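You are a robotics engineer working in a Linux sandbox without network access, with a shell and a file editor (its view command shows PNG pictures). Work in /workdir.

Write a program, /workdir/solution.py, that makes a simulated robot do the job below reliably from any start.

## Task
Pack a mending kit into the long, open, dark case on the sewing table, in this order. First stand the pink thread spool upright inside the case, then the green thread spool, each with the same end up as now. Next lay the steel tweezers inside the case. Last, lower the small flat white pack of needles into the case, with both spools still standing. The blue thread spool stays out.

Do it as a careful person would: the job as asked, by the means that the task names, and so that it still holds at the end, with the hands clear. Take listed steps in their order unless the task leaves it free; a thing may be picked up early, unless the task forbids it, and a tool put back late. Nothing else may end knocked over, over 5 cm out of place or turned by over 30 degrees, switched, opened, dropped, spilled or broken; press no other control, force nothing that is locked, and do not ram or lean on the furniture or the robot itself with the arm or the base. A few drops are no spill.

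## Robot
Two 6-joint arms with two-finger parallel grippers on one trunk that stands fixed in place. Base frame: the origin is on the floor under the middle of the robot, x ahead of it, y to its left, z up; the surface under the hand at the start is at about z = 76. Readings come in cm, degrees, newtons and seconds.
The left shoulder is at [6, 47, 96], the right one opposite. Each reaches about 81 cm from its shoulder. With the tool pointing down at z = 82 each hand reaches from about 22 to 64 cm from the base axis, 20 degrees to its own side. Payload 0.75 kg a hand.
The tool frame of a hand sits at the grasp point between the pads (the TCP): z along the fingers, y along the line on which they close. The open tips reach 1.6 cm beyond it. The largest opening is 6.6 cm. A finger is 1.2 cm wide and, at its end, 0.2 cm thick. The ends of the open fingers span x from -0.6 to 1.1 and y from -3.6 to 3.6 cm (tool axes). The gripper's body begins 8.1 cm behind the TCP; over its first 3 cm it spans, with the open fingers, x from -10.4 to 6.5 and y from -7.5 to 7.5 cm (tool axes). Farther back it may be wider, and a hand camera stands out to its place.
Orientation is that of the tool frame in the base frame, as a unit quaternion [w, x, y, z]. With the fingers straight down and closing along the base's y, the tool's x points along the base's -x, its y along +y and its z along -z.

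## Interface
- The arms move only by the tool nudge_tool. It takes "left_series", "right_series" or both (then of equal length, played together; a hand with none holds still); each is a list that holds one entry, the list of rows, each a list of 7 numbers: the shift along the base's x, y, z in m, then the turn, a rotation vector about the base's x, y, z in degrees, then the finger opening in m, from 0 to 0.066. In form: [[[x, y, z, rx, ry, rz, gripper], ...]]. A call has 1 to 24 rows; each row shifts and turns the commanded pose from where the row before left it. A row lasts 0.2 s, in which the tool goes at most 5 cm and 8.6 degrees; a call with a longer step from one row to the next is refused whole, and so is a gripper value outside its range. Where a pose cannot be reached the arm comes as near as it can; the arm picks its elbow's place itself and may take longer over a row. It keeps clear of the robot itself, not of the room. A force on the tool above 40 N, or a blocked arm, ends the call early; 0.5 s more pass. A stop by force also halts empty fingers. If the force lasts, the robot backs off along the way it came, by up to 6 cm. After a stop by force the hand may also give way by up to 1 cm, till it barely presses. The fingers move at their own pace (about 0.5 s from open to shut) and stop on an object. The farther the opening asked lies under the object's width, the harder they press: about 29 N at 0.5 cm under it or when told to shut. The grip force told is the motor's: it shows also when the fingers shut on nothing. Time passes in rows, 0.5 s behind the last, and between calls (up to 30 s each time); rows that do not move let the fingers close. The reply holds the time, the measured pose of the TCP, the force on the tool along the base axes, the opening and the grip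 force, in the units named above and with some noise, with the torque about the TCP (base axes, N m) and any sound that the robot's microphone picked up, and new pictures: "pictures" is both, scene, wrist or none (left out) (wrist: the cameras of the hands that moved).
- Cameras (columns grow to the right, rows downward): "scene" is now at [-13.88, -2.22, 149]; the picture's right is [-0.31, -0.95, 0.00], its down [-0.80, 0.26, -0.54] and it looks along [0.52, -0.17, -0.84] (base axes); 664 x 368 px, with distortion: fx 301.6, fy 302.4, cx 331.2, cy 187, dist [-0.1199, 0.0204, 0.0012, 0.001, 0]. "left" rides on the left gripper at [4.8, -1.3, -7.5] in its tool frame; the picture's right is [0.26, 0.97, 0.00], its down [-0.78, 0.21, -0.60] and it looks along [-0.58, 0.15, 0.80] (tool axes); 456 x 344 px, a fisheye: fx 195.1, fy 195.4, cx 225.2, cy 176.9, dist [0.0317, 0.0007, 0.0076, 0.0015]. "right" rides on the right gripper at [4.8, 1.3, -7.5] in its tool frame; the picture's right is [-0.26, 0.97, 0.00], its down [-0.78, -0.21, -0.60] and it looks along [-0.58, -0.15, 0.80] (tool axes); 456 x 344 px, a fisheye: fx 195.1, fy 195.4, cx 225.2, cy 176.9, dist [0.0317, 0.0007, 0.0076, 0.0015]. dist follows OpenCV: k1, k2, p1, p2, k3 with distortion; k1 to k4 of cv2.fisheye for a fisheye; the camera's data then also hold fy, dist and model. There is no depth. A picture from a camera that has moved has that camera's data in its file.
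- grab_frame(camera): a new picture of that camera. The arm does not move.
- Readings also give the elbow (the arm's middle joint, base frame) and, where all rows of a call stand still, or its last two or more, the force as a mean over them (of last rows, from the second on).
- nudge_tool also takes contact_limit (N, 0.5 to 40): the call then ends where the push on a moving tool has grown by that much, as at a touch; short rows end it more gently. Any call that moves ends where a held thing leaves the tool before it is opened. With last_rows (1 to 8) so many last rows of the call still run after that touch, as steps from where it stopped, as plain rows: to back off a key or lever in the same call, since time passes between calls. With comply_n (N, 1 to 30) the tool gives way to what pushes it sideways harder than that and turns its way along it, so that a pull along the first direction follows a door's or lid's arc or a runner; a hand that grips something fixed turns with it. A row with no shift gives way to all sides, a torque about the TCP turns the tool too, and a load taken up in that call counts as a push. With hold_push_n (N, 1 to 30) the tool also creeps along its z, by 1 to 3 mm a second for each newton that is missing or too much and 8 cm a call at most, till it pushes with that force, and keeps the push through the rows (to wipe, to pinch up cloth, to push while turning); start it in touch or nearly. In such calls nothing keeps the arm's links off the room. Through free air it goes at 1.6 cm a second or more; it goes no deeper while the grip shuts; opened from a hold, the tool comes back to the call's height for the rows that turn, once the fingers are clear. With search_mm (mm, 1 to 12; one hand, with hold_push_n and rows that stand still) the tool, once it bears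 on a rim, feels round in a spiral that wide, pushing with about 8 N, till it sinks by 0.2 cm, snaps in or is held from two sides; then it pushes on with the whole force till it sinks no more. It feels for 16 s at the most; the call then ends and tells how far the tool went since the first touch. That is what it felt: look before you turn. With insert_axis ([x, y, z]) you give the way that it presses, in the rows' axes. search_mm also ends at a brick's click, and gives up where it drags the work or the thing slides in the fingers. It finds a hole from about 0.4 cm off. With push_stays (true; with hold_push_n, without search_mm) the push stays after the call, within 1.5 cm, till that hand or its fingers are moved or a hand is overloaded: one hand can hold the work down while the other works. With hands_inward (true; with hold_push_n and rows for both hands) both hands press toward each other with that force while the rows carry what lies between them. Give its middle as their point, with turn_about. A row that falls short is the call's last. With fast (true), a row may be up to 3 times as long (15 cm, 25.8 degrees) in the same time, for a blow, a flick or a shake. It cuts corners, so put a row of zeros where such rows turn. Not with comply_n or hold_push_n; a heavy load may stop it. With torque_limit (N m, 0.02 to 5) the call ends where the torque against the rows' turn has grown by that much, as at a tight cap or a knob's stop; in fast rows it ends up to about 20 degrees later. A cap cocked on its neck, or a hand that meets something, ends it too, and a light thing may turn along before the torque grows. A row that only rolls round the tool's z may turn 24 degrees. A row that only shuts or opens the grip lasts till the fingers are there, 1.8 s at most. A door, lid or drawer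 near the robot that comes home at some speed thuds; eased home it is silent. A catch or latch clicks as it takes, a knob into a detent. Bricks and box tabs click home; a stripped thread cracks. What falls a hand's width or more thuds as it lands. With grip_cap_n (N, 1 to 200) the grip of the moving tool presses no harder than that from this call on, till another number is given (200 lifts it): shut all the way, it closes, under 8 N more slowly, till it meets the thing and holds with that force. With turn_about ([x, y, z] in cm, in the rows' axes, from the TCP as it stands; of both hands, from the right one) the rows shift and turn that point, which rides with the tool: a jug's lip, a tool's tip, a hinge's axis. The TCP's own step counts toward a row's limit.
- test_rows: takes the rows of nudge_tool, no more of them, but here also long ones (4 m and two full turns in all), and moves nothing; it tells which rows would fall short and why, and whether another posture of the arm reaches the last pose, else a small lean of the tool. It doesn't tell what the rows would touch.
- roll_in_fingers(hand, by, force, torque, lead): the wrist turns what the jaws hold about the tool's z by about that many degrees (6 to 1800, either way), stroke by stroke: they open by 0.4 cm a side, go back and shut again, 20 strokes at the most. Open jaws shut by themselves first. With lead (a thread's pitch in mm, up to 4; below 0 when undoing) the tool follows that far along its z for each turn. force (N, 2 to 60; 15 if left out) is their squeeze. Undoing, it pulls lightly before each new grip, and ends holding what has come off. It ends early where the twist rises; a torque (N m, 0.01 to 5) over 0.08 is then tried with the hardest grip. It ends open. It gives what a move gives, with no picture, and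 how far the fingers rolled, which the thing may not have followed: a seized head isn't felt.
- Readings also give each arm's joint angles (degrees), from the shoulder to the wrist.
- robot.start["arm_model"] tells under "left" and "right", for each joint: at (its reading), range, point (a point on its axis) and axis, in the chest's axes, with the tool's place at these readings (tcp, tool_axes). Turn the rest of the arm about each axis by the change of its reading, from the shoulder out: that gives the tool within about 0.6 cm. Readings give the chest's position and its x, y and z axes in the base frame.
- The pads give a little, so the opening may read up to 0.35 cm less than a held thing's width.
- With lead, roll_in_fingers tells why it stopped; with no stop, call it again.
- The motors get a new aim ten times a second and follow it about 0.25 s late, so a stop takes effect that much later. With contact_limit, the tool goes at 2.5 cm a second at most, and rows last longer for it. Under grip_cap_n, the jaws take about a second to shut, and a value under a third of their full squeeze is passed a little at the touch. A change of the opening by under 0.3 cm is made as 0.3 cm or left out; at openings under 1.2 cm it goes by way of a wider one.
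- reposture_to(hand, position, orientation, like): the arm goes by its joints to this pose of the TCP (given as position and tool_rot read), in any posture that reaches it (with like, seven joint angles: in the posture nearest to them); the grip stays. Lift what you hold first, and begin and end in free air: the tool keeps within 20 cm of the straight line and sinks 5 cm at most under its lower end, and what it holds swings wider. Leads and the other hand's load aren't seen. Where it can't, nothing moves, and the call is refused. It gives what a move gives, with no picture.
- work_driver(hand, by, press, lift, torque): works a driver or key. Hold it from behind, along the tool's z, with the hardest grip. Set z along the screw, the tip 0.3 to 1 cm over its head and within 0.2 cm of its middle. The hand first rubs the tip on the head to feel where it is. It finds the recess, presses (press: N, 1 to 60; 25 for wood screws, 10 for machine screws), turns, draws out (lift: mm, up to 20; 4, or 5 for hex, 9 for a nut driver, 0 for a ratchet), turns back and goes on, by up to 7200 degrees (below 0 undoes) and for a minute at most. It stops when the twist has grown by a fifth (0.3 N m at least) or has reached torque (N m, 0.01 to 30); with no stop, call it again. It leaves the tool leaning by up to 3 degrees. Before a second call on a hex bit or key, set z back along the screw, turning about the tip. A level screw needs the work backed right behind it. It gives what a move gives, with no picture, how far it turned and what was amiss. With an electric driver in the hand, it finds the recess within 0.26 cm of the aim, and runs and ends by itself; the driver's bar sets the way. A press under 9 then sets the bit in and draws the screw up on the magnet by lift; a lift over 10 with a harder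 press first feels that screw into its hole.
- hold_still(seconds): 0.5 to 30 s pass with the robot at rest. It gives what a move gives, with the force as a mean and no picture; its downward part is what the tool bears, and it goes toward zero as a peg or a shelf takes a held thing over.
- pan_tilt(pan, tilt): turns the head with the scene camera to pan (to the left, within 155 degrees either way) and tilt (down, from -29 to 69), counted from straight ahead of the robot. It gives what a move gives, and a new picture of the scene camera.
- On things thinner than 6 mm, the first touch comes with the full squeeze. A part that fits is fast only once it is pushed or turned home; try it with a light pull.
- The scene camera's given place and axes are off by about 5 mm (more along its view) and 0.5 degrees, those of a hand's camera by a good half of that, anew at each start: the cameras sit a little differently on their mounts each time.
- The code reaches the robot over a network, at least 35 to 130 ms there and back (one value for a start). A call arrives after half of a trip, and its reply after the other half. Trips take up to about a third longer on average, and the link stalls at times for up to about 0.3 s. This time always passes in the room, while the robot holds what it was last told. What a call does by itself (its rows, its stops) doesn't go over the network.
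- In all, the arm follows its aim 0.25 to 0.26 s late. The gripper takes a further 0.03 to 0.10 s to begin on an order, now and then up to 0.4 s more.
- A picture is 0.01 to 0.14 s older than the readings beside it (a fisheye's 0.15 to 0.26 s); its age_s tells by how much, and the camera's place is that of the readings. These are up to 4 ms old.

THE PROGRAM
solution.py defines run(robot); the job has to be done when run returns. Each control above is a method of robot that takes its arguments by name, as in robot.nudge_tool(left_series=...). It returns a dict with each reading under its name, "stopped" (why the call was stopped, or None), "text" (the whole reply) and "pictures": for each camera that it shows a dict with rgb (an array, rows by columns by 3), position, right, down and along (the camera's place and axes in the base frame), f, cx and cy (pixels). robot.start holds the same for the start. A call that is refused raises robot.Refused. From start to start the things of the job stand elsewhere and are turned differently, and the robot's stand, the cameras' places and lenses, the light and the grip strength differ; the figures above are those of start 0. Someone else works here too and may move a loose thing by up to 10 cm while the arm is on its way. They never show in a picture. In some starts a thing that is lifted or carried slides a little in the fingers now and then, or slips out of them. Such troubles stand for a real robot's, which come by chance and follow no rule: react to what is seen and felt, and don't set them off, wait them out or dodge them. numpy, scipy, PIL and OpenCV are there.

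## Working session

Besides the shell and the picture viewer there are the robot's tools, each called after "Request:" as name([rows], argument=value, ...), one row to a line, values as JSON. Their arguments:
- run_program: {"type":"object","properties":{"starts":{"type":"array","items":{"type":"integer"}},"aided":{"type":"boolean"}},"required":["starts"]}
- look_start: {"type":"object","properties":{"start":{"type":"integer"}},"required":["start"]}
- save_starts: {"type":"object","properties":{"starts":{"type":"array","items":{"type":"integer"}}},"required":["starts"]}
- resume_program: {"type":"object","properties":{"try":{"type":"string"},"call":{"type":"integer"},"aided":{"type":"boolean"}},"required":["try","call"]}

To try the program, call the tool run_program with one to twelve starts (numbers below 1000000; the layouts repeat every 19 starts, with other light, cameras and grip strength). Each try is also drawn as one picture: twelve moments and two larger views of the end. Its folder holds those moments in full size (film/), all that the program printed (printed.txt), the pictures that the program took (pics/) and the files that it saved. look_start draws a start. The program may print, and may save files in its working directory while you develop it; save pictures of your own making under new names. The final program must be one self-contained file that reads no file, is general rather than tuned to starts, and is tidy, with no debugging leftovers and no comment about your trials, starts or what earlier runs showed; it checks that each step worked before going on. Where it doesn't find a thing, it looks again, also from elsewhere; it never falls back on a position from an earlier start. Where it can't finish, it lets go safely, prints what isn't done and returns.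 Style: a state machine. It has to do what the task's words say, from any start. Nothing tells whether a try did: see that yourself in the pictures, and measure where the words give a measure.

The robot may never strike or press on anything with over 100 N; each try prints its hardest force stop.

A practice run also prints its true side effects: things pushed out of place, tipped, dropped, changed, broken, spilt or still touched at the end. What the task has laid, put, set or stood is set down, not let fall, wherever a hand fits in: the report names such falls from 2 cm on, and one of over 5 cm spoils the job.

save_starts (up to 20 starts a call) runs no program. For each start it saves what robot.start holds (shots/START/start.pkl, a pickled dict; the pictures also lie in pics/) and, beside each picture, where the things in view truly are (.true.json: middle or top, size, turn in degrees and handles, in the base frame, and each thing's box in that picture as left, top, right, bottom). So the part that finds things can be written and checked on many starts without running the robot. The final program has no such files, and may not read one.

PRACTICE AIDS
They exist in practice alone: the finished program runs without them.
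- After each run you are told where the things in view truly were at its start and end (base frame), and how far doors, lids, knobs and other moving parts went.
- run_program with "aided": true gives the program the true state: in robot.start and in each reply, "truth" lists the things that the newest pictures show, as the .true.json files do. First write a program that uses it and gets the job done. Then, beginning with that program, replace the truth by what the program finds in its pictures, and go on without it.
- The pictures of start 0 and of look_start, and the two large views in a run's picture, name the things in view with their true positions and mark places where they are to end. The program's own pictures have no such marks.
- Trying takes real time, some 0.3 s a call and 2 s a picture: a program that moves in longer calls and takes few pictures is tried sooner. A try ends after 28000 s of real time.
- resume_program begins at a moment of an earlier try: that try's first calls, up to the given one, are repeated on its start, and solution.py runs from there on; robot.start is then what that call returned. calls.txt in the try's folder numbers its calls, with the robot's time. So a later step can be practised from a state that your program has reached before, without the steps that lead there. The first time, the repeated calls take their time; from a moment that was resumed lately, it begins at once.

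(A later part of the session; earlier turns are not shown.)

```bash
cd /workdir; cat src/p1_geom.py src/p2_plan.py
```

```text
"""Pack the mending kit: pink spool, green spool, tweezers, needle pack into the dark case.

Units are cm and degrees, in the base frame. The parts, in order: models and kinematics, planning,
seeing, moving an arm, and the state machine that does the job.
"""
from collections import namedtuple

import cv2
import numpy as np
from scipy.spatial.transform import Rotation

# ------------------------------------------------------------------------------------------ models

HANDS = ('left', 'right')
ORDER = ('pink', 'green', 'tweezers', 'pack')
SPOOLS = ('pink', 'green', 'blue')
TITLE = {'pink': 'pink spool', 'green': 'green spool', 'blue': 'blue spool', 'tweezers': 'tweezers',
         'pack': 'needle pack', 'case': 'case', 'machine': 'sewing machine'}

# Length, width and height. The fingers close across the width.
SIZE = {'case': (31.0, 10.5, 8.6), 'tweezers': (12.0, 0.9, 0.8), 'pack': (5.5, 3.0, 0.8),
        **dict.fromkeys(SPOOLS, (2.8, 2.8, 4.3))}
TABLE, WALL = 76.0, 0.4
FLOOR, RIM = TABLE + WALL, TABLE + SIZE['case'][2]
INSIDE = np.array(SIZE['case'][:2]) / 2 - WALL

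# The machine and its fittings as (x0, x1, y0, y1, z0, z1). Their frame has its origin under the
# handwheel, x toward the back of the table and y toward the needle.
MACHINE = (
    (-9.3, 9.3, 2.8, 51, 76, 76.8),                                         # bed
    (-5.5, 6.6, 4.2, 19, 76, 88), (-5.3, 6.6, 4.2, 49, 87, 99.3),           # pillar, arm
    (-5.3, 5.5, 38, 49, 76, 106), (-3, 5, 19, 38, 99, 103),                 # head, bobbin winder
    (-4.4, 4.6, 2.2, 4.5, 88, 98.3), (-9.3, -5, 8, 24.5, 86.5, 92),         # belt cover, lever
    (0.5, 7.5, 5, 17.5, 99.3, 103), (5.5, 8, 6, 16.5, 103, 106.8),          # keys, display
    (12.3, 20.5, -9.3, -1.3, 76, 81.6), (14.5, 18.5, -7.3, -3.3, 81, 84),   # switch box, knob
    (1, 12.5, -0.2, 3, 76, 78.5), (5, 7.2, 2.2, 4.5, 76, 100),              # rod, cable
    (24.5, 32.5, -30, -8.8, 76, 99), (27.5, 29.5, -20.3, -18.3, 76, 135),   # thread stand
    (23.5, 33, -48.5, -38, 76, 88), (27, 33, -46, -40, 76, 135))            # socket
WHEEL = ((-4, 4, -0.9, 2.2, 89.5, 97.5), (-3.5, 3.5, -1.75, 0, 90, 97))
FREE_TOP = (-21.5, 17, -54.3, 55)       # the part of the table where loose things can be
DECK = (-40, 16.8, -63, 63, 60, 83.3)

SHOULDER = {'left': np.array([6., 47, 96]), 'right': np.array([6., -47, 96])}
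LINKS = np.array([[0, 0, 0], [5.955, 0, 30], [30, 0, 0], [0, 0, 0], [0, 0, 0], [20, 0, 0]])
JOINT_AXES = (2, 1, 1, 0, 1, 0)
JOINT_MIN = np.array([-150, -95, -55, -165, -100, -168])
JOINT_MAX = np.array([150, 66, 80, 165, 121, 168])
FLANGE = np.array([[0., 0, 1], [0, 1, 0], [-1, 0, 0]])
UP = np.array([0., 0, 1])
FULL_OPEN = 6.6
# In the tool frame: roughly where a hand's camera is, and a line of its sight that passes the fingers.
LENS, SIGHT = np.array([4.8, 0, -7.5]), np.array([-0.68, 0, 0.73])


def turn(axis, degrees):
    """Rotation matrices about base axis 0, 1 or 2."""
    angle = np.radians(degrees)
    a, b = (axis + 1) % 3, (axis + 2) % 3
    matrix = np.zeros(np.shape(angle) + (3, 3))
    matrix[..., axis, axis] = 1
    matrix[..., a, a] = matrix[..., b, b] = np.cos(angle)
    matrix[..., b, a] = np.sin(angle)
    matrix[..., a, b] = -np.sin(angle)
    return matrix


def spin(vector):
    """The matrix of a rotation vector."""
    return cv2.Rodrigues(np.radians(vector))[0]


def spin_of(matrix):
    return Rotation.from_matrix(matrix).as_rotvec(degrees=True)


def apply(matrices, vectors):
    return np.einsum('...ij,...j->...i', matrices, vectors)


def unit(vectors):
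    return vectors / np.maximum(np.linalg.norm(vectors, axis=-1, keepdims=True), 1e-9)


def wrap(degrees, period=360):
    return (degrees + period / 2) % period - period / 2


def grid(*axes):
    return np.stack(np.meshgrid(*axes, indexing='ij'), -1).reshape(-1, len(axes)).astype(float)


def from_frame(frame, points):
    """Points of a level frame (x, y, yaw) in the base frame; heights stay as they are."""
    return np.asarray(points, float) @ turn(2, frame[2]).T + [frame[0], frame[1], 0]


def to_frame(frame, points):
    return (np.asarray(points, float) - [frame[0], frame[1], 0]) @ turn(2, frame[2])


def tool_axes(yaw, tilt):
    """The tool with its closing line level and its fingers leaning toward the yaw by the tilt."""
    return turn(2, yaw) @ turn(1, 180 - np.asarray(tilt, float))


def chain(hand, joints):
    """For each joint the end of its link, and the axes of that link."""
    point, axes, ends, frames = SHOULDER[hand], np.eye(3), [], []
    for k, axis in enumerate(JOINT_AXES):
        axes = axes @ turn(axis, joints[..., k])
        point = point + axes @ LINKS[k]
        ends.append(point)
        frames.append(axes)
    return ends, frames


def forward(hand, joints):
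    ends, frames = chain(hand, joints)
    return ends[-1], frames[-1] @ FLANGE


def inverse(hand, position, axes, like=None):
    """Joint angles with the elbow up, and the wrist nearest to like, or else least rolled.

    A pose out of reach gives a straight elbow, which lies beyond the limits.
    """
    upper, fore = np.linalg.norm(LINKS[1]), LINKS[2, 0]
    crank = np.arctan2(LINKS[1, 0], LINKS[1, 2])
    x, y, z = np.moveaxis(position - LINKS[5, 0] * axes[..., 2] - SHOULDER[hand], -1, 0)
    span = np.sqrt(x * x + y * y + z * z)
    lift = np.arccos(np.clip((upper ** 2 + span ** 2 - fore ** 2) / (2 * upper * span), -1, 1))
    bend = np.arccos(np.clip((upper ** 2 + fore ** 2 - span ** 2) / (2 * upper * fore), -1, 1))
    waist, shoulder, elbow = np.degrees(
        [np.arctan2(y, x), np.arctan2(np.hypot(x, y), z) - lift - crank, np.pi / 2 - bend + crank])
    m = np.swapaxes(turn(2, waist) @ turn(1, shoulder + elbow), -1, -2) @ axes @ FLANGE.T
    roll, bend, twist = np.degrees([np.arctan2(m[..., 1, 0], -m[..., 2, 0]), np.arccos(np.clip(m[..., 0, 0], -1, 1)),
                                    np.arctan2(m[..., 0, 1], m[..., 0, 2])])
    near_roll, near_twist = (0, 0) if like is None else (like[..., 3], like[..., 5])
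    flip = np.abs(wrap(roll - near_roll)) > (100 if like is None else 90)
    return np.stack([waist, shoulder, elbow, near_roll + wrap(roll + 180 * flip - near_roll),
                     np.where(flip, -bend, bend), near_twist + wrap(twist + 180 * flip - near_twist)], -1)


def within_limits(joints):
    """True where all joints are in range and the wrist is not nearly straight."""
    return np.all((joints >= JOINT_MIN) & (joints <= JOINT_MAX), axis=-1) & (np.abs(joints[..., 4]) > 14)


def finger_points(opening):
    """Points on both fingers, in the tool frame."""
    points = []
    for z in (1.6, 0.7, -0.3, -1.4, -2.5, -3.6, -4.7, -5.8, -6.9):
        low, high = (-0.1 - 0.41 * (1.6 - z), 0.86 + 0.31 * (1.6 - z)) if z > -5.5 else (-2.1, 2.1)
        thick = np.interp(z, (-5.5, -3, 1.6), (2.85, 2.25, 0.2))
        points += [(x, side * (opening / 2 + y), z) for side in (1, -1)
                   for x, y in ((low, 0), (high, 0), (low, thick), (high, thick), ((low + high) / 2, thick))]
    return np.array(points)


def body_spheres(hand):
    """The gripper behind its fingers as spheres (x, y, z, radius), in the tool frame."""
    lens = -1.3 if hand == 'left' else 1.3
    return np.vstack([
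        grid((-2, 2), np.linspace(-7.5, 7.5, 11), [-7.4], [0]), grid((-2, 2), (-7.5, 7.5), [-9.8], [0]),
        grid((2.8, 4.6, 6.4), (lens - 1.2, lens + 1.2), (-7.3, -9.1), [0]),
        grid([-1.2], [0], [-11], [3.2]), grid((-5.5, -7.5, -9.6), (-0.8, 0.8), [-12.2], [2]),
        grid([0], [0], (-14, -17, -20), [3.4])])


def solid(frame, extent, grow=0., radius=0.):
    """A box as (x, y, z, yaw, half sizes, radius), from its extent in a level frame.

    A positive radius rounds its upright edges, a negative one those along its y.
    """
    low, high = np.array(extent[::2], float), np.array(extent[1::2], float)
    return np.r_[from_frame(frame, (low + high) / 2), frame[2], (high - low) / 2 + grow, radius]


def thing_solid(name, pose, base, grow=0.):
    length, width, height = SIZE[name]
    extent = (-length / 2, length / 2, -width / 2, width / 2, base, base + height)
    return solid(pose, extent, grow, width / 2 if name in SPOOLS else 0.)


def case_walls(pose, thick=1.8):
    """The walls, thickened outward so that none can slip between two points of the gripper."""
    a, b = INSIDE
    return [solid(pose, extent + (TABLE, RIM)) for extent in (
        (a, a + thick, -b, b), (-a - thick, -a, -b, b),
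        (-a - thick, a + thick, b, b + thick), (-a - thick, a + thick, -b - thick, -b))]


def fixed_solids(machine, grow=0.):
    wheel = [solid(machine, extent, grow, extent[0] - grow) for extent in WHEEL]
    return [solid(machine, extent, grow) for extent in MACHINE] + wheel + [solid((0, 0, 0), DECK)]


def distance(box, x, y, z):
    """Signed distance from points to one solid."""
    cx, cy, cz, yaw, hx, hy, hz, radius = box.astype(x.dtype)
    cos, sin = np.cos(np.radians(yaw)), np.sin(np.radians(yaw))
    x, y = x - cx, y - cy
    a, b, rise = np.abs(x * cos + y * sin) - hx, np.abs(y * cos - x * sin) - hy, np.abs(z - cz) - hz
    if radius < 0:
        b, rise, radius = rise, b, -radius
    return corner_distance(corner_distance(a + radius, b + radius) - radius, rise)


def corner_distance(a, b):
    return np.sqrt(np.maximum(a, 0) ** 2 + np.maximum(b, 0) ** 2) + np.minimum(np.maximum(a, b), 0)


def clearance(points, solids, radii=0., far=4.):
    """For each set of spheres (N, P, 3) its least distance to the solids, up to far."""
    least = np.full(len(points), far)
    if len(points):
        x, y, z = np.moveaxis(points, -1, 0).astype(np.float32, order='C')
        middle = points.mean(1)
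        bound = (np.linalg.norm(points - middle[:, None], axis=-1) + radii).max(1)
        for box in solids:
            near = np.flatnonzero(distance(box, *middle.T) - bound < least)
            if len(near):
                gaps = distance(box, x[near], y[near], z[near]) - np.float32(radii)
                least[near] = np.minimum(least[near], gaps.min(1))
    return least


def blocked(eye, points, solids):
    """True where a solid lies between the eye and a point (3, ...)."""
    hidden = np.zeros(points.shape[1:], bool)
    for box in solids:
        axes = turn(2, box[3])
        start, half = (eye - box[:3]) @ axes, box[4:7]
        rays = axes.T @ (points.reshape(3, -1) - eye[:, None]) + 1e-9
        near, far = (-half - start)[:, None] / rays, (half - start)[:, None] / rays
        enter, leave = np.minimum(near, far).max(0), np.maximum(near, far).min(0)
        hidden |= ((enter < leave) & (enter < 1) & (enter > 0)).reshape(hidden.shape)
    return hidden


def arm_gaps(hand, joints, opening, solids, load=None):
    """Clearance of the fingers with their load, of the gripper's body and of the arm's links."""
    ends, frames = chain(hand, joints)
    to_base = np.swapaxes(frames[-1] @ FLANGE, -1, -2)
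    fingers = finger_points(opening) @ to_base + ends[-1][:, None]
    if load is not None:
        fingers = np.concatenate([fingers, load @ to_base + ends[-1][:, None]], 1)
    spheres = body_spheres(hand)
    body = spheres[:, :3] @ to_base + ends[-1][:, None]
    share = np.linspace(0, 1, 10)[:, None]
    links = ends[1][:, None] * (1 - share) + ends[2][:, None] * share
    above_table = (body[..., 2] - spheres[:, 3]).min(1) - TABLE - 0.5
    return np.stack([clearance(fingers, solids),
                     np.minimum(clearance(body, solids, spheres[:, 3]), above_table),
                     clearance(links, solids, 3.5)], -1)


def thing_points(name):
    """Points round the foot and the top of a thing, from the middle of its foot."""
    length, width, height = SIZE[name]
    if name in SPOOLS:
        ring = turn(2, np.arange(0, 360, 45)) @ [width / 2, 0, 0]
        return np.vstack([ring, ring + height * UP])
    along = np.linspace(-length / 2, length / 2, round(length / 1.5) + 1)
    return grid(along, (-width / 2, width / 2), [0])


# ---------------------------------------------------------------------------------------- planning

# A hold is a way to have a thing in the hand at its support: the place under the thing's middle, its yaw,
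# the tilt of the grip, and the pitch and roll of the thing itself (it may touch with one edge only).
# Then comes the way out: its first leg leans from straight up toward the tool's own axis, and its second
# leg has a slope along the base's x and y.
X, Y, Z, YAW, TILT, PITCH, ROLL, LEAN, OUT_X, OUT_Y = range(10)
TILTS = np.arange(-55., 66, 5)
HOVER = 10.5
EASY_SPAN = 57.5
MIN_GAP, GOOD_GAP = 0.3, 1.3
REGRASP_COST, UNFIT = 12., 100.


def first_leg(name):
    """How far back the fingertips are clear of the thing."""
    return 3.3 if name in SPOOLS else 1.7


def pick_opening(name):
    return SIZE[name][1] + 1.9


def release_opening(name):
    return SIZE[name][1] + (1.2 if name in SPOOLS else 0.8)


def foot_in_tool(name, tilt):
    """Where the middle of a thing's foot lies in the tool frame, when it is gripped at that tilt."""
    up = tool_axes(0, tilt)[..., 2, :]
    if name in SPOOLS:
        return np.array([0.4, 0, 0.6]) - 2.9 * up
    return np.array([0.4, 0, 1.6]) - (0.1 + 0.5 * np.abs(up[..., :1])) * up


def load_points(name, tilt, foot=None):
    """A gripped thing's points in the tool frame."""
    foot = foot_in_tool(name, tilt) if foot is None else foot
    return thing_points(name) @ tool_axes(0, tilt) + foot[..., None, :]


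def rise(name, holds):
    """How high the middle of a thing stays when its lowest edge, or a fingertip, is down."""
    slopes = np.abs(np.sin(np.radians(holds[..., [PITCH, ROLL]])))
    return slopes @ [SIZE[name][0] / 2, release_opening(name) / 2]


def hold_pose(name, hand, holds, back=0., foot=None):
    """The tool's position and axes at a hold, or so far back on the way out of it."""
    axes = turn(2, holds[..., YAW]) @ turn(0, holds[..., ROLL]) @ tool_axes(0, holds[..., TILT] + holds[..., PITCH])
    foot = foot_in_tool(name, holds[..., TILT]) if foot is None else foot
    position = holds[..., :3] + rise(name, holds)[..., None] * UP - apply(axes, foot)
    if back == 0:
        return position, axes
    lean = holds[..., LEAN, None]
    way = min(back, first_leg(name)) * unit((1 - lean) * UP - lean * axes[..., 2]) \
        + max(back - first_leg(name), 0) * unit(holds[..., [OUT_X, OUT_Y, X]] * [1, 1, 0] + UP)
    # Where the way out would stretch the arm further, the tool leans toward the shoulder instead.
    wrist = position - LINKS[5, 0] * axes[..., 2] - SHOULDER[hand]
    excess = np.linalg.norm(wrist + way, axis=-1) - np.maximum(np.linalg.norm(wrist, axis=-1), EASY_SPAN)
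    sway = unit(np.cross(axes[..., 2], wrist + way)) * np.clip(excess, 0, 3)[..., None] / 18
    return position + way, Rotation.from_rotvec(sway).as_matrix() @ axes if sway.size else axes


def gap_cost(gaps):
    return 5 * np.maximum(GOOD_GAP - gaps, 0) ** 2 + (gaps < MIN_GAP) * UNFIT * (1 + MIN_GAP - gaps)


def hold_costs(name, hand, holds, opening, solids, foot=None):
    """How awkward each hold is with its way out: UNFIT or more if it collides, infinite if hopeless."""
    down = inverse(hand, *hold_pose(name, hand, holds, 0, foot))
    joints = np.stack([down] + [inverse(hand, *hold_pose(name, hand, holds, back, foot), down)
                                for back in np.linspace(first_leg(name), HOVER, 4)])
    smooth = np.abs(np.diff(joints, axis=0)).max((0, 2)) < 30
    alive = np.flatnonzero(within_limits(joints).all(0) & smooth)
    gaps = np.full((len(holds), 3), 4.)
    for k, step in enumerate(joints):
        load = load_points(name, holds[alive, TILT], foot) if k or np.any(holds[:, Z] > TABLE) else None
        gaps[alive] = np.minimum(gaps[alive], arm_gaps(hand, step[alive], opening, solids, load))
        alive = alive[gaps[alive].min(1) > -1.2]
    posture = (np.maximum(-36 - joints[..., 2].min(0), 0) / 12) ** 2 \
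        + (np.maximum(35 - np.abs(joints[..., 4]).min(0), 0) / 14) ** 2 + 2 * (down[:, 4] < 0) \
        + (down[:, 3] / 90) ** 2 + (down[:, 5] / 200) ** 2 + (holds[:, TILT] / (40 if name in SPOOLS else 30)) ** 2
    detour = 0.2 * holds[:, LEAN] + 0.5 * np.hypot(holds[:, OUT_X], holds[:, OUT_Y])
    fall = rise(name, holds) + np.maximum(holds[:, Z] - FLOOR, 0)
    roughness = (6 if name in SPOOLS else 2) * fall + 3 * fall ** 2 + 2 * np.maximum(holds[:, Z] - FLOOR, 0) \
        + np.where(fall > 3.2, np.inf, 15 * (fall > 1.6))
    costs = np.full(len(holds), np.inf)
    costs[alive] = (posture + detour + roughness + gap_cost(gaps).sum(1))[alive]
    return costs


def evolve(judge, seeds, steps, cell, rounds, rng, keep=130):
    """Improve holds by random steps, keeping the best of each cell. Returns those that fit, and their costs."""
    def thin(pool):
        pool = pool[np.argsort(pool[:, -1])]
        pool = pool[np.sort(np.unique(np.round(pool[:, :-1] / cell), axis=0, return_index=True)[1])]
        return pool[np.argsort(pool[:, -1] - rng.exponential(2, len(pool)))[:keep]]

    def judged(holds):
        holds[:, YAW] %= 360
        holds[:, LEAN] = np.clip(holds[:, LEAN], 0, 1.3)
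        rows = np.column_stack(judge(holds))
        return rows[np.isfinite(rows[:, -1])]

    pool = thin(judged(seeds))
    for spread in np.geomspace(1, 0.2, rounds):
        if len(pool):
            parents = pool[(len(pool) * rng.random(400) ** 1.5).astype(int), :-1]
            shifts = rng.normal(size=parents.shape) * steps * spread * (rng.random(parents.shape) < 0.7)
            pool = thin(np.vstack([pool, judged(parents + shifts)]))
    pool = pool[pool[:, -1] < UNFIT]
    return pool[:, :-1], pool[:, -1]


def snap(values, choices):
    """For each value the index of the nearest choice."""
    return np.abs(values[:, None] - choices).argmin(1)


def table_holds(name, hand, spot, solids, rng, tilts=TILTS, foot=None, rounds=8):
    """For a thing at (x, y, z, yaw): the cheapest hold at each tilt, as {tilt: (cost, hold)}."""
    def judge(holds):
        holds[:, TILT] = tilts[snap(holds[:, TILT], tilts)]
        return holds, hold_costs(name, hand, holds, pick_opening(name), solids, foot)

    is_spool = name in SPOOLS
    yaws = np.arange(0, 360, 15) if is_spool else spot[3] + np.array([0, 180])
    seeds = grid(*spot[:3, None], yaws, tilts, [0], [0], [0, 1], [0], [0])
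    if not rounds or judge(seeds)[1].min() < 1:
        rounds = 0
    else:
        detours = seeds[rng.integers(len(seeds), size=1500)]
        detours[:, OUT_X:] = rng.normal(0, 1.2, (1500, 2))
        seeds = np.vstack([seeds, detours])
    steps = np.array([0, 0, 0, 10 * is_spool, 6, 0, 4 * is_spool, 0.4, 0.8, 0.8])
    cell = np.array([np.inf] * 3 + [45, 5] + [np.inf] * 5)
    holds, costs = evolve(judge, seeds, steps, cell, rounds, rng)
    return {holds[k, TILT]: (costs[k], holds[k]) for k in np.argsort(-costs)}


def case_holds(name, hand, case, solids, grip_costs, rng, foot=None):
    """A varied choice of holds that set a thing down in the case, with their costs."""
    tilts, base_costs = np.array(list(grip_costs)), np.array(list(grip_costs.values()))

    def judge(holds):
        holds[:, Z] = np.maximum(holds[:, Z], FLOOR)
        holds[:, TILT] = tilts[snap(holds[:, TILT], tilts)]
        footprint = thing_points(name) @ np.swapaxes(turn(2, holds[:, YAW]), -1, -2) + holds[:, None, :3]
        holds = holds[np.all(np.abs(to_frame(case, footprint)[..., :2]) < INSIDE - 0.5, axis=(1, 2))]
        holds = holds[within_limits(inverse(hand, *hold_pose(name, hand, holds, 0, foot)))][:600]
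        costs = hold_costs(name, hand, holds, release_opening(name), solids, foot)
        return holds, costs + base_costs[snap(holds[:, TILT], tilts)]

    slant = {'tweezers': (0.7, 8, 2), 'pack': (0.7, 10, 9)}.get(name, (0, 0, 0))
    steps = np.array([1.5, 1.5, slant[0], 14, 7, *slant[1:], 0, 0, 0])
    count = 15000
    seeds = rng.normal(size=(count, 10)) * steps * [0, 0, 1, 0, 3, 1, 1, 0, 0, 0]
    places = rng.uniform(-1, 1, (count, 3)) * [INSIDE[0], INSIDE[1] * (1 if name in SPOOLS else 0.6), 0]
    seeds[:, :3] += from_frame(case, places) + FLOOR * UP
    seeds[:, YAW] = rng.uniform(0, 360, count)
    cell = np.array([1.4, 1.4, 1.5, 60] + [np.inf] * 6)
    return evolve(judge, seeds, steps, cell, 5 if name in SPOOLS else 9, rng)


def polish(name, hand, hold, steps, opening, solids, rng, foot=None):
    """The hold, changed by a few steps where that gives it more room. None if it does not fit."""
    changes = rng.normal(size=(400, len(hold))) * np.linspace(0, 1.5, 400)[:, None] * (steps > 0)
    holds = hold + changes * steps
    holds[:, Z] = np.maximum(holds[:, Z], min(hold[Z], FLOOR))
    costs = hold_costs(name, hand, holds, opening, solids, foot) + 0.4 * np.linalg.norm(changes, axis=1)
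    return holds[costs.argmin()] if costs.min() < UNFIT else None


def crowding(first, first_holds, second, second_holds):
    """The cost of setting the second thing down at each hold, with the first lying at each of its own."""
    position, axes = hold_pose(second, None, second_holds)
    fingers = finger_points(release_opening(second))
    fingers = fingers[fingers[:, 2] > (-5 if first in SPOOLS else -1)] @ np.swapaxes(axes, -1, -2)
    resting = thing_points(second) @ np.swapaxes(turn(2, second_holds[:, YAW]), -1, -2)
    points = np.concatenate([fingers + position[:, None], resting + second_holds[:, None, :3]], 1)
    return gap_cost(np.array([
        clearance(points, [thing_solid(first, hold[[X, Y, YAW]], FLOOR, 0.15)], far=GOOD_GAP)
        for hold in first_holds]))


def choose_place(choices, rng):
    """Of {name: (holds, costs)}, in the order of packing: which hold of the first leaves the best room."""
    names = [name for name in choices if len(choices[name][1])]
    tables = {(a, b): crowding(a, choices[a][0], b, choices[b][0])
              for k, a in enumerate(names) for b in names[k + 1:]}
    picked = {name: rng.integers(len(choices[name][1]), size=800) for name in names}
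    for name in names[::-1] * 4:
        costs = np.tile(choices[name][1], (800, 1))
        for (a, b), table in tables.items():
            if name in (a, b):
                costs += table[picked[a]] if name == b else table.T[picked[b]]
        picked[name] = costs.argmin(1)
    totals = sum(choices[name][1][picked[name]] for name in names) \
        + sum(table[picked[a], picked[b]] for (a, b), table in tables.items())
    global DBG; DBG=totals.min()
    return picked[names[0]][np.argmin(totals)]


def table_spots(name, machine, solids, near):
    """Free places (x, y, z, yaw) on the table, the nearest first."""
    x0, _, y0, _ = FREE_TOP
    points = from_frame(machine, grid(np.arange(x0 + 5, 10, 4), np.arange(y0 + 8, 12, 4), [TABLE + 1]))
    points = points[clearance(points[:, None], solids, far=20) > SIZE[name][0] / 2 + 2.5]
    points = points[np.argsort(np.linalg.norm(points[:, :2] - near[:2], axis=1))]
    yaws = [0] if name in SPOOLS else range(0, 180, 30)
    return [np.array([x, y, TABLE, yaw]) for x, y, _ in points for yaw in yaws]


def plan_regrasp(name, grips, wanted, spots, solids, rng, foot=None):
    """Which of the grips {(hand, tilt): cost} to use, and the hold at which to put the thing down again,
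    so that it can be taken with the wanted grip."""
    best, tried = (np.inf, None, None), 0
    for spot in spots:
        again = table_holds(name, wanted[0], spot, solids, rng, np.array([wanted[1]]), rounds=0)
        for hand in {hand for hand, _ in grips if again}:
            tilts = np.array([tilt for other, tilt in grips if other == hand])
            for tilt, (cost, hold) in table_holds(name, hand, spot, solids, rng, tilts, foot, 0).items():
                cost += grips[hand, tilt] + again[wanted[1]][0] + 0.05 * tried
                best = min(best, (cost, (hand, tilt), hold), key=lambda entry: entry[0])
        tried += np.isfinite(best[0])
        if tried > (10 if name in SPOOLS else 30):
            break
    return best[1:]


def vantage(hand, start, point, opening, solids, screens, load, shun, rng):
    """A posture from which the hand's camera sees a point, away from the camera places to shun; or None."""
    axes, reach = tool_axes(rng.uniform(0, 360, 2000), rng.uniform(-45, 25, 2000)), rng.uniform(22, 38, 2000)
    eyes = point - reach[:, None] * (axes @ SIGHT)
    joints = inverse(hand, eyes - axes @ LENS, axes)
    costs = reach / 12 + 4 * (point[2] - eyes[:, 2]) / reach + np.abs(joints - start) @ [2, 1, 1, 1, 1, 0.5] / 150
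    for eye in shun:
        costs += 3 * (np.linalg.norm(eyes[:, :2] - eye[:2], axis=1) < 8)
    fit = within_limits(joints) & (joints[:, 4] > 0) & (joints[:, 2] > -40) & ~blocked(point, eyes.T, screens)
    fit[fit] = route_margins(hand, joints[fit], opening, solids, load).min(1) > 2.5
    return joints[fit][costs[fit].argmin()] if fit.any() else None


def route_margins(hand, joints, opening, solids, load):
    """The arm's clearances, and how far the fingers and their load are above the case's rim."""
    carried = finger_points(opening) if load is None else np.vstack([finger_points(opening), load])
    position, axes = forward(hand, joints)
    lowest = position[:, 2] + (axes[:, 2] @ carried.T).min(1)
    return np.c_[arm_gaps(hand, joints, opening, solids, load), lowest - RIM]


def joint_line(start, goal, step=2.):
    count = int(np.abs((goal - start) * [1, 1, 1, 0.5, 0.5, 0.4]).max() / step) + 1
    return np.linspace(start, goal, count + 1)[1:]


def plan_route(hand, start, goal, opening, solids, load, rng):
    """The corners of a free way through the joints from start to goal, or None.

    Away from its ends the way keeps well clear of the solids, and above the height of the case's rim.
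    """
    def margins(joints):
        return forward(hand, joints)[0], route_margins(hand, joints, opening, solids, load)

    def raised(joints, amount):
        return np.clip(joints + amount * np.array([0, -1, 0.4, 0, 0.6, 0]), JOINT_MIN, JOINT_MAX)

    routes = [(start, goal)] + [(start, raised((start + goal) / 2, amount), goal) for amount in (5, 10, 20)]
    routes += [(start, raised(start, amount), raised(goal, amount), goal) for amount in (6, 12, 20, 30, 45)]
    for spread in np.linspace(4, 30, 400):
        corners = [raised(end + rng.normal(0, spread, 6) * [0.6, 0.6, 1, 0.4, 0.6, 0.6], spread * rng.random())
                   for end in (start, goal)]
        routes.append((start, *corners, goal))
    ends, end_margins = margins(np.array([start, goal]))
    for route in routes:
        places, found = margins(np.vstack([joint_line(a, b) for a, b in zip(route, route[1:])]))
        away = np.linalg.norm(places[:, None] - ends, axis=-1)
        if np.all(found >= np.minimum(2.2, (end_margins - 0.4 + 0.15 * away[..., None]).min(1))):
            return route
    return None
```

```bash
cd /workdir; sed -n 1,330p src/p3_see.py
```

```text
# ------------------------------------------------------------------------------------------ seeing

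# A tint is a set of weights on the logarithms of red, green and blue. Across the edge of a thing it
# falls by 1 or more, whatever the exposure and the colour cast.
LIGHT, WARM, GREEN, BLUE = np.array([[1 / 3, 1 / 3, 1 / 3], [1, -0.5, -0.5], [-0.5, 1, -0.5], [-0.5, -0.5, 1]])
WHITE, WOOD = LIGHT / 0.25 + WARM / 0.3, (WARM - BLUE) / 0.6

# An outline is a list of strokes. Each has a point on an edge, the edge's direction, a point to either side,
# a tint, and the normals of two faces: the edge shows where just one of them is turned to the camera.
POINT, ALONG, INNER, OUTER, TINT, FACE_A, FACE_B = range(7)


def strokes(points, along, outward, tint, depths, faces=(UP, -UP)):
    points, outward = np.asarray(points, float), unit(np.asarray(outward, float))
    return np.stack(np.broadcast_arrays(points, along, points - depths[0] * outward, points + depths[1] * outward,
                                        tint, *faces), -2)


def paired(half, signs):
    """The strokes, each followed by its mirror image."""
    mirrored = half * signs
    mirrored[:, TINT] = half[:, TINT]
    return np.stack([half, mirrored], 1).reshape(-1, 7, 3)


def arc(centre, radius, angles, tint, depths):
    outward = turn(2, angles) @ [1, 0, 0]
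    return strokes(centre + radius * outward, np.cross(UP, outward), outward, tint, depths)


def spool_outline(top, thread):
    """The top flange and the sides of the thread, for a camera toward the spool's x."""
    heights = np.array([0.8, 1.5, 2.2, 2.9])
    past_top = np.c_[heights - 4.3, 0 * heights, 0 * heights + 1.4]
    flange = paired(arc(4.3 * UP, 1.4, np.arange(0, 180, 22.5), top, (0.4, 0.45)), [-1, -1, 1])
    flange[:, FACE_A], flange[:, FACE_B] = (-0.3, 0, 1), 0
    sides = strokes(grid([0], [1.25], heights), UP, [0, 1, 0], thread, (0.5, 0.55), (UP, past_top))
    return np.vstack([flange, paired(sides, [1, -1, 1])])


def tweezers_outline():
    x, tint = np.linspace(-5.4, 4.6, 11), WARM / 0.05
    half = np.interp(x, (1.8, 3.5, 6), (0.45, 0.33, 0.03))
    sides = strokes(np.c_[x, half, 0 * x + 0.55], np.c_[0 * x + 1, np.gradient(half, x), 0 * x], [0, 1, 0], tint,
                    (np.minimum(half, 0.19)[:, None], 0.28))
    butt = strokes(grid([-6], (0.05, 0.15, 0.25), [0.45]), [0, 1, 0], [-1, 0, 0], tint, (0.35, 0.4))
    tip = strokes(grid((5.6, 5.8), [0], [0.6]), [0, 1, 0], [1, 0, 0], tint, (0.8, 0.5))
    return paired(np.vstack([sides, butt, tip]), [1, -1, 1])


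def pack_outline():
    length, width, height = SIZE['pack']
    return paired(np.vstack([
        strokes(grid(np.linspace(-2.3, 2.3, 6), [width / 2], [height]), [1, 0, 0], [0, 1, 0], WHITE, (0.22, 0.45)),
        strokes(grid([length / 2], np.linspace(-1.1, 1.1, 4), [height]), [0, 1, 0], [1, 0, 0], WHITE, (0.22, 0.45))]),
        [-1, -1, 1])


def case_outline():
    (length, width, height), tint, depths = SIZE['case'], -LIGHT / 0.7, (1., 1.)
    x, y, _ = np.eye(3)
    parts = []
    for level, face in ((height, UP), (0, -UP)):
        parts += [strokes(grid(np.linspace(-14, 14, 17), [width / 2], [level]), x, y, tint, depths, (face, y)),
                  strokes(grid([length / 2], np.linspace(-3.9, 3.9, 7), [level]), y, x, tint, depths, (face, x))]
    return paired(np.vstack(parts), [-1, -1, 1])


KNOB = np.array([16.5, -5.3, 82.4])


def machine_outline():
    """The red knob, the three keys, and the red label on the pillar."""
    around, depths, label = np.arange(0, 360, 45), (0.6, 0.6), WARM / 0.4
    keys = [arc(np.array([2.6, y, 102.7]), 1.15, around, tint, depths)
            for y, tint in ((7.5, LIGHT / 0.5), (11.4, WOOD), (15.2, GREEN / 0.2))]
    return np.vstack(keys + [
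        arc(KNOB, 1.6, np.linspace(50, 310, 10), WARM / 0.5, depths),
        strokes(grid([-5.4], (7.2, 9.2, 11.2), [79.3]), [0, 1, 0], UP, label, depths),
        strokes(grid([-5.4], (7.2, 9.2, 11.2), [77.0]), [0, 1, 0], -UP, label, depths),
        strokes(grid([-5.4], [6.2], (77.7, 78.6)), UP, [0, -1, 0], label, depths)])


def finger_outline(opening):
    """Three edges of each finger, in the tool frame."""
    parts = []
    for start, end, shares, outward in (
            ((0.86, 0.03, 1.6), (-0.105, 0.03, 1.6), np.linspace(0.25, 0.75, 3), (0, -1, 1)),
            ((-0.105, 0.03, 1.6), (-1.59, 0.03, -5.5), np.linspace(0.05, 0.6, 7), (-1, -1, 0)),
            ((0.86, 0.21, 1.6), (1.81, 2.13, -3), np.linspace(0.05, 0.7, 7), (1, 1, 1))):
        along = np.subtract(end, start)
        points = start + shares[:, None] * along + [0, opening / 2, 0]
        parts.append(strokes(points, unit(along), outward, -LIGHT / 0.8, (0.2, 0.2)))
    return paired(np.vstack(parts), [1, -1, 1])


OUTLINES = {'machine': machine_outline(), 'case': case_outline(), 'tweezers': tweezers_outline(),
            'pack': pack_outline(), 'pink': spool_outline(WHITE, (WARM - GREEN) / 0.45),
            'green': spool_outline(WOOD, GREEN / 0.25), 'blue': spool_outline(WOOD, BLUE / 0.3)}
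# The steps of a search along a thing, across it and in yaw.
STRIDES = {'machine': (0.6, 0.6, 3), 'case': (1.3, 1.3, 6), 'tweezers': (1.2, 0.35, 4), 'pack': (0.45, 0.45, 12),
           **dict.fromkeys(SPOOLS, (0.4, 0.4, 180))}


def frame_of(position, axes):
    """Homogeneous matrices."""
    frames = np.zeros(np.broadcast_shapes(np.shape(position)[:-1], np.shape(axes)[:-2]) + (4, 4))
    frames[..., :3, :3], frames[..., :3, 3], frames[..., 3, 3] = axes, position, 1
    return frames


def error_frame(errors):
    """The frames of small errors: three shifts, then a rotation vector."""
    return frame_of(errors[..., :3], Rotation.from_rotvec(errors[..., 3:], degrees=True).as_matrix())


def placed(frames, points):
    """The points (K, 3) of each frame (N, 4, 4), as (3, N, K)."""
    rows = np.swapaxes(frames[:, :3], 0, 1).reshape(-1, 4).astype(np.float32)
    return (rows @ np.c_[points, np.ones(len(points))].T.astype(np.float32)).reshape(3, len(frames), -1)


def climb(score, starts, steps, rng, rounds=5):
    """Improve the best of the starts by shrinking random steps. Returns the best of all, and its score."""
    pool, scores = starts, score(starts)
    for spread in np.geomspace(1, 0.2, rounds):
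        best = np.argsort(-scores)[:24]
        children = np.repeat(pool[best], 12, 0)
        children += spread * rng.normal(size=(len(children), len(steps))) @ steps
        pool, scores = np.vstack([pool[best], children]), np.r_[scores[best], score(children)]
    return pool[np.argmax(scores)], scores.max()


class View:
    """One picture. Things are given to it as frames in the camera's axes."""

    def __init__(self, picture, arm=None):
        self.lens, self.hand = picture, arm and arm.hand
        axes = Rotation.from_matrix(np.column_stack([picture[key] for key in ('right', 'down', 'along')]))
        self.mount = frame_of(np.array(picture['position'], float), axes.as_matrix())
        self.whole = np.log(cv2.GaussianBlur(picture['rgb'].astype(np.float32), (0, 0), 0.8) + 12)
        self.range = 160
        if arm:
            self.joints, self.opening, self.range = arm.joints, arm.opening, 55
            self.mount = np.linalg.inv(frame_of(arm.position, arm.axes)) @ self.mount
            rows, columns = np.indices(self.whole.shape[:2])
            self.whole[(np.hypot(columns - picture['cx'], rows - picture['cy']) > 218) | (rows > 312)] = np.nan
        self.clear = self.whole

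    def cover(self, tool, hulls):
        """Leave out what lies behind these convex sets of points on the tool."""
        mask = np.zeros(self.whole.shape[:2], np.uint8)
        for points in hulls:
            pixels = self.project(placed(tool[None], points))[0]
            cv2.fillConvexPoly(mask, cv2.convexHull(pixels.round().astype(np.int32)), 1)
        self.clear = np.where(cv2.dilate(mask, np.ones((7, 7), np.uint8))[..., None], np.float32('nan'), self.whole)

    def project(self, points):
        x, y, z = points
        k = [float(value) for value in self.lens['dist']]
        if self.lens['model'] == 'fisheye':
            radius = np.sqrt(x * x + y * y) + 1e-6
            angle = np.minimum(np.arctan2(radius, z), 1.6)
            square = angle * angle
            scale = angle * (1 + square * (k[0] + square * (k[1] + square * (k[2] + square * k[3])))) / radius
            x, y = x * scale, y * scale
        else:
            z = np.maximum(z, 0.5 * np.sqrt(x * x + y * y) + 1e-6)
            a, b = x / z, y / z
            square = a * a + b * b
            scale = 1 + square * (k[0] + square * (k[1] + square * k[4])) + 2 * k[2] * b + 2 * k[3] * a
            x, y = a * scale + k[3] * square, b * scale + k[2] * square
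        return np.stack([x * self.lens['f'] + self.lens['cx'], y * self.lens['fy'] + self.lens['cy']], -1)

    def colours(self, pixels, on_tool=False):
        return cv2.remap(self.whole if on_tool else self.clear, pixels.astype(np.float32, copy=False), None,
                         cv2.INTER_LINEAR, borderValue=(np.nan,) * 3)

    def showing(self, outline, frames):
        """Which strokes are edges for this camera."""
        eyes = -np.einsum('nji,nj->ni', frames[:, :3, :3], frames[:, :3, 3]).astype(np.float32)
        a, b = (eyes @ outline[:, face].T.astype(np.float32) > np.sum(outline[:, face] * outline[:, POINT], 1)
                for face in (FACE_A, FACE_B))
        return a != b

    def steps(self, outline, frames, on_tool=False):
        """The step in colour across each stroke, in each frame; nan where it is out of the picture."""
        blur = max(1, np.linalg.norm(frames[:, :3, 3], axis=1).mean() / self.lens['f'] / 0.17)
        outside = outline[:, POINT] + blur * (outline[:, OUTER] - outline[:, POINT])
        inner, outer = (self.colours(self.project(placed(frames, points)), on_tool) for points in (outline[:, INNER], outside))
        return inner - outer

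    def edges(self, outline, frame, reach, on_tool=False):
        """For the strokes that have an edge within reach pixels: their points, its pixel and its normal."""
        pixels, ahead, outer = (self.project(placed(frame[None], points))[0] for points in (
            outline[:, POINT], outline[:, POINT] + 0.05 * outline[:, ALONG], outline[:, OUTER]))
        normals = unit(ahead - pixels)[:, ::-1] * [1, -1]
        normals *= np.sign(np.sum(normals * (outer - pixels), 1, keepdims=True))
        offsets = np.arange(-reach - 2, reach + 2.1, 0.5)
        colours = np.exp(self.colours(pixels[:, None] + offsets[:, None] * normals[:, None], on_tool))
        level = np.fmax.reduce(colours, 1, keepdims=True) + np.fmin.reduce(colours, 1, keepdims=True)
        profiles = apply(2 * colours / level, outline[:, TINT])
        falls, offsets = np.nan_to_num(profiles[:, :-6] - profiles[:, 6:], nan=-9), offsets[3:-3]
        before, peak, after = falls[:, :-2], falls[:, 1:-1], falls[:, 2:]
        merit = np.minimum(peak, 1.2) * np.exp(-0.5 * (offsets[1:-1] / reach) ** 2)
        merit *= (peak >= before) & (peak > after) & (peak > 0.3) & (np.minimum(before, after) > -9)
        found = np.flatnonzero(merit.max(1) > 0)
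        best = merit[found].argmax(1)
        before, peak, after = (values[found, best] for values in (before, peak, after))
        shifts = offsets[best + 1] + 0.25 * (before - after) / (before - 2 * peak + after)
        return outline[found, POINT], pixels[found] + shifts[:, None] * normals[found], normals[found]


# The unknowns, with how far each may be off at first. An arm has an offset on each joint, a slack that changes
# as it travels, and an error in its camera's mount. A thing has x, y and yaw, or in the fingers the x and z of its
# foot and the tilt of the grip.
SLACK = np.array([0.15, 0.15, 0.15, 0.4, 0.4, 0.4])
SPREADS = {'scene': (0.5, 0.5, 0.8, 0.6, 0.6, 0.6), **dict.fromkeys(OUTLINES, (5, 5, 20)),
           **{(hand, part): spread for hand in HANDS for part, spread in (
               ('joints', (0.8, 0.8, 0.8, 2.5, 2.2, 3.5)), ('slack', SLACK), ('mount', (0.25,) * 3 + (0.3,) * 3))}}
SLOTS = {key: slice(end - len(spread), end)
         for (key, spread), end in zip(SPREADS.items(), np.cumsum([len(spread) for spread in SPREADS.values()]))}
REFUTED, CONFIRMED, DISCOVERED = 0.4, 0.5, 0.6


class World:
    """Where things, tools and cameras truly are: one Kalman filter, fed with the edges in the pictures."""

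    def __init__(self, rng):
        self.rng = rng
        self.cov = np.diag(np.concatenate(list(SPREADS.values())) ** 2)
        self.mean = np.zeros(len(self.cov))
        self.known = set()
        self.missed = set()     # what the last picture should have shown, and did not
        self.glimpse = None     # from where the tweezers were seen, if they were seen from there only
        self.held = self.holder = None
        self.heading = 0        # 180 if the held thing points against the hold's yaw
        self.travelled = dict.fromkeys(HANDS, 0.)

    # What is known

    def pose(self, name):
        return self.mean[SLOTS[name]].copy()

    def inside(self, poses):
        """Whether each place is within the case."""
        if 'case' not in self.known:
            return np.zeros(np.shape(poses)[:-1], bool)
        return np.all(np.abs(to_frame(self.pose('case'), poses)[..., :2]) < INSIDE, axis=-1)

    def in_case(self, name):
        return name in self.known and name not in ('case', self.held) and self.inside(self.pose(name))

    def spot(self, name):
        x, y, yaw = self.pose(name)
        return np.array([x, y, FLOOR if self.in_case(name) else TABLE, yaw])

    def foot(self, name):
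        return np.insert(self.pose(name)[:2], 1, 0) if name == self.held else None

    def held_tilt(self):
        return self.pose(self.held)[2]

    def carried(self):
        """Where the held thing is now: x, y and z of its foot, and its yaw."""
        tool = self.tools(self.holder.hand, self.holder.joints, self.mean[None])[0]
        frame = tool @ self.frames(self.held, self.pose(self.held)[None])[0]
        return np.r_[frame[:3, 3], np.degrees(np.arctan2(-frame[0, 1], frame[1, 1]))]

    def load(self):
        return load_points(self.held, self.held_tilt(), self.foot(self.held)) if self.held else None

    def loose(self, without=()):
        return [name for name in SIZE if name in self.known and name not in ('case', self.held, *without)]

    def solids(self, without=(), open_case=False):
        found = fixed_solids(self.pose('machine'), 0.3)
        found += [thing_solid(name, self.pose(name), self.spot(name)[2], 0.12) for name in self.loose(without)]
        if 'case' in self.known and 'case' not in without:
            found += case_walls(self.pose('case')) if open_case else [thing_solid('case', self.pose('case'), TABLE, 0.1)]
        return found

    def screens(self, name):
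        """The solids that can hide a thing."""
        if name in ('machine', 'fingers', self.held):
            return []
        found = fixed_solids(self.pose('machine'))
        found += [thing_solid(other, self.pose(other), self.spot(other)[2])
                  for other in self.loose([name]) if other in SPOOLS]
        if self.held:
            *place, base = self.carried()[[0, 1, 3, 2]]
            found.append(thing_solid(self.held, place, base, 0.15))
        return found + (case_walls(self.pose('case'), WALL) if name != 'case' and 'case' in self.known else [])

    def offsets(self, hand):
        """By how much the joints truly lie beyond their readings."""
        return self.mean[SLOTS[hand, 'joints']]

    def joints_for(self, hand, position, axes, like):
        """The true joint angles that give the tool this pose."""
        frame = frame_of(position, axes) @ np.linalg.inv(error_frame(self.mean[SLOTS[hand, 'slack']]))
        return inverse(hand, frame[:3, 3], frame[:3, :3], like)

    def unsure(self, arm):
        """Whether it is still little known how the tool is truly turned."""
        tools = self.tools(arm.hand, arm.joints, self.rng.multivariate_normal(self.mean, self.cov, 200))
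        return tools[:, :3, :3].std(0).max() > np.radians(1.3)

    # Frames, for many states at once

    def tools(self, hand, joints, states):
        frames = frame_of(*forward(hand, joints + states[:, SLOTS[hand, 'joints']]))
        return frames @ error_frame(states[:, SLOTS[hand, 'slack']])

    def cameras(self, view, states, on_tool=False):
        mounts = view.mount @ error_frame(states[:, SLOTS[(view.hand, 'mount') if view.hand else 'scene']])
        return mounts if on_tool or not view.hand else self.tools(view.hand, view.joints, states) @ mounts

    def frames(self, name, poses):
        """The frames of a thing at these poses: in the base frame, or if it is held in the tool frame."""
        if name == self.held:
            axes = np.swapaxes(tool_axes(0, poses[:, 2]), 1, 2) @ turn(2, self.heading)
            return frame_of(np.insert(poses[:, :2], 1, 0, axis=1), axes)
        heights = {'machine': 0., 'case': TABLE}.get(name, TABLE + WALL * self.inside(poses))
        return frame_of(np.c_[poses[:, :2], heights + 0 * poses[:, 0]], turn(2, poses[:, 2] * (name not in SPOOLS)))

    def relative(self, view, name, states, poses=None):
        """The frames of a thing, or of the fingers, in the camera's axes."""
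        to_camera = np.linalg.inv(self.cameras(view, states, name in ('fingers', self.held)))
```

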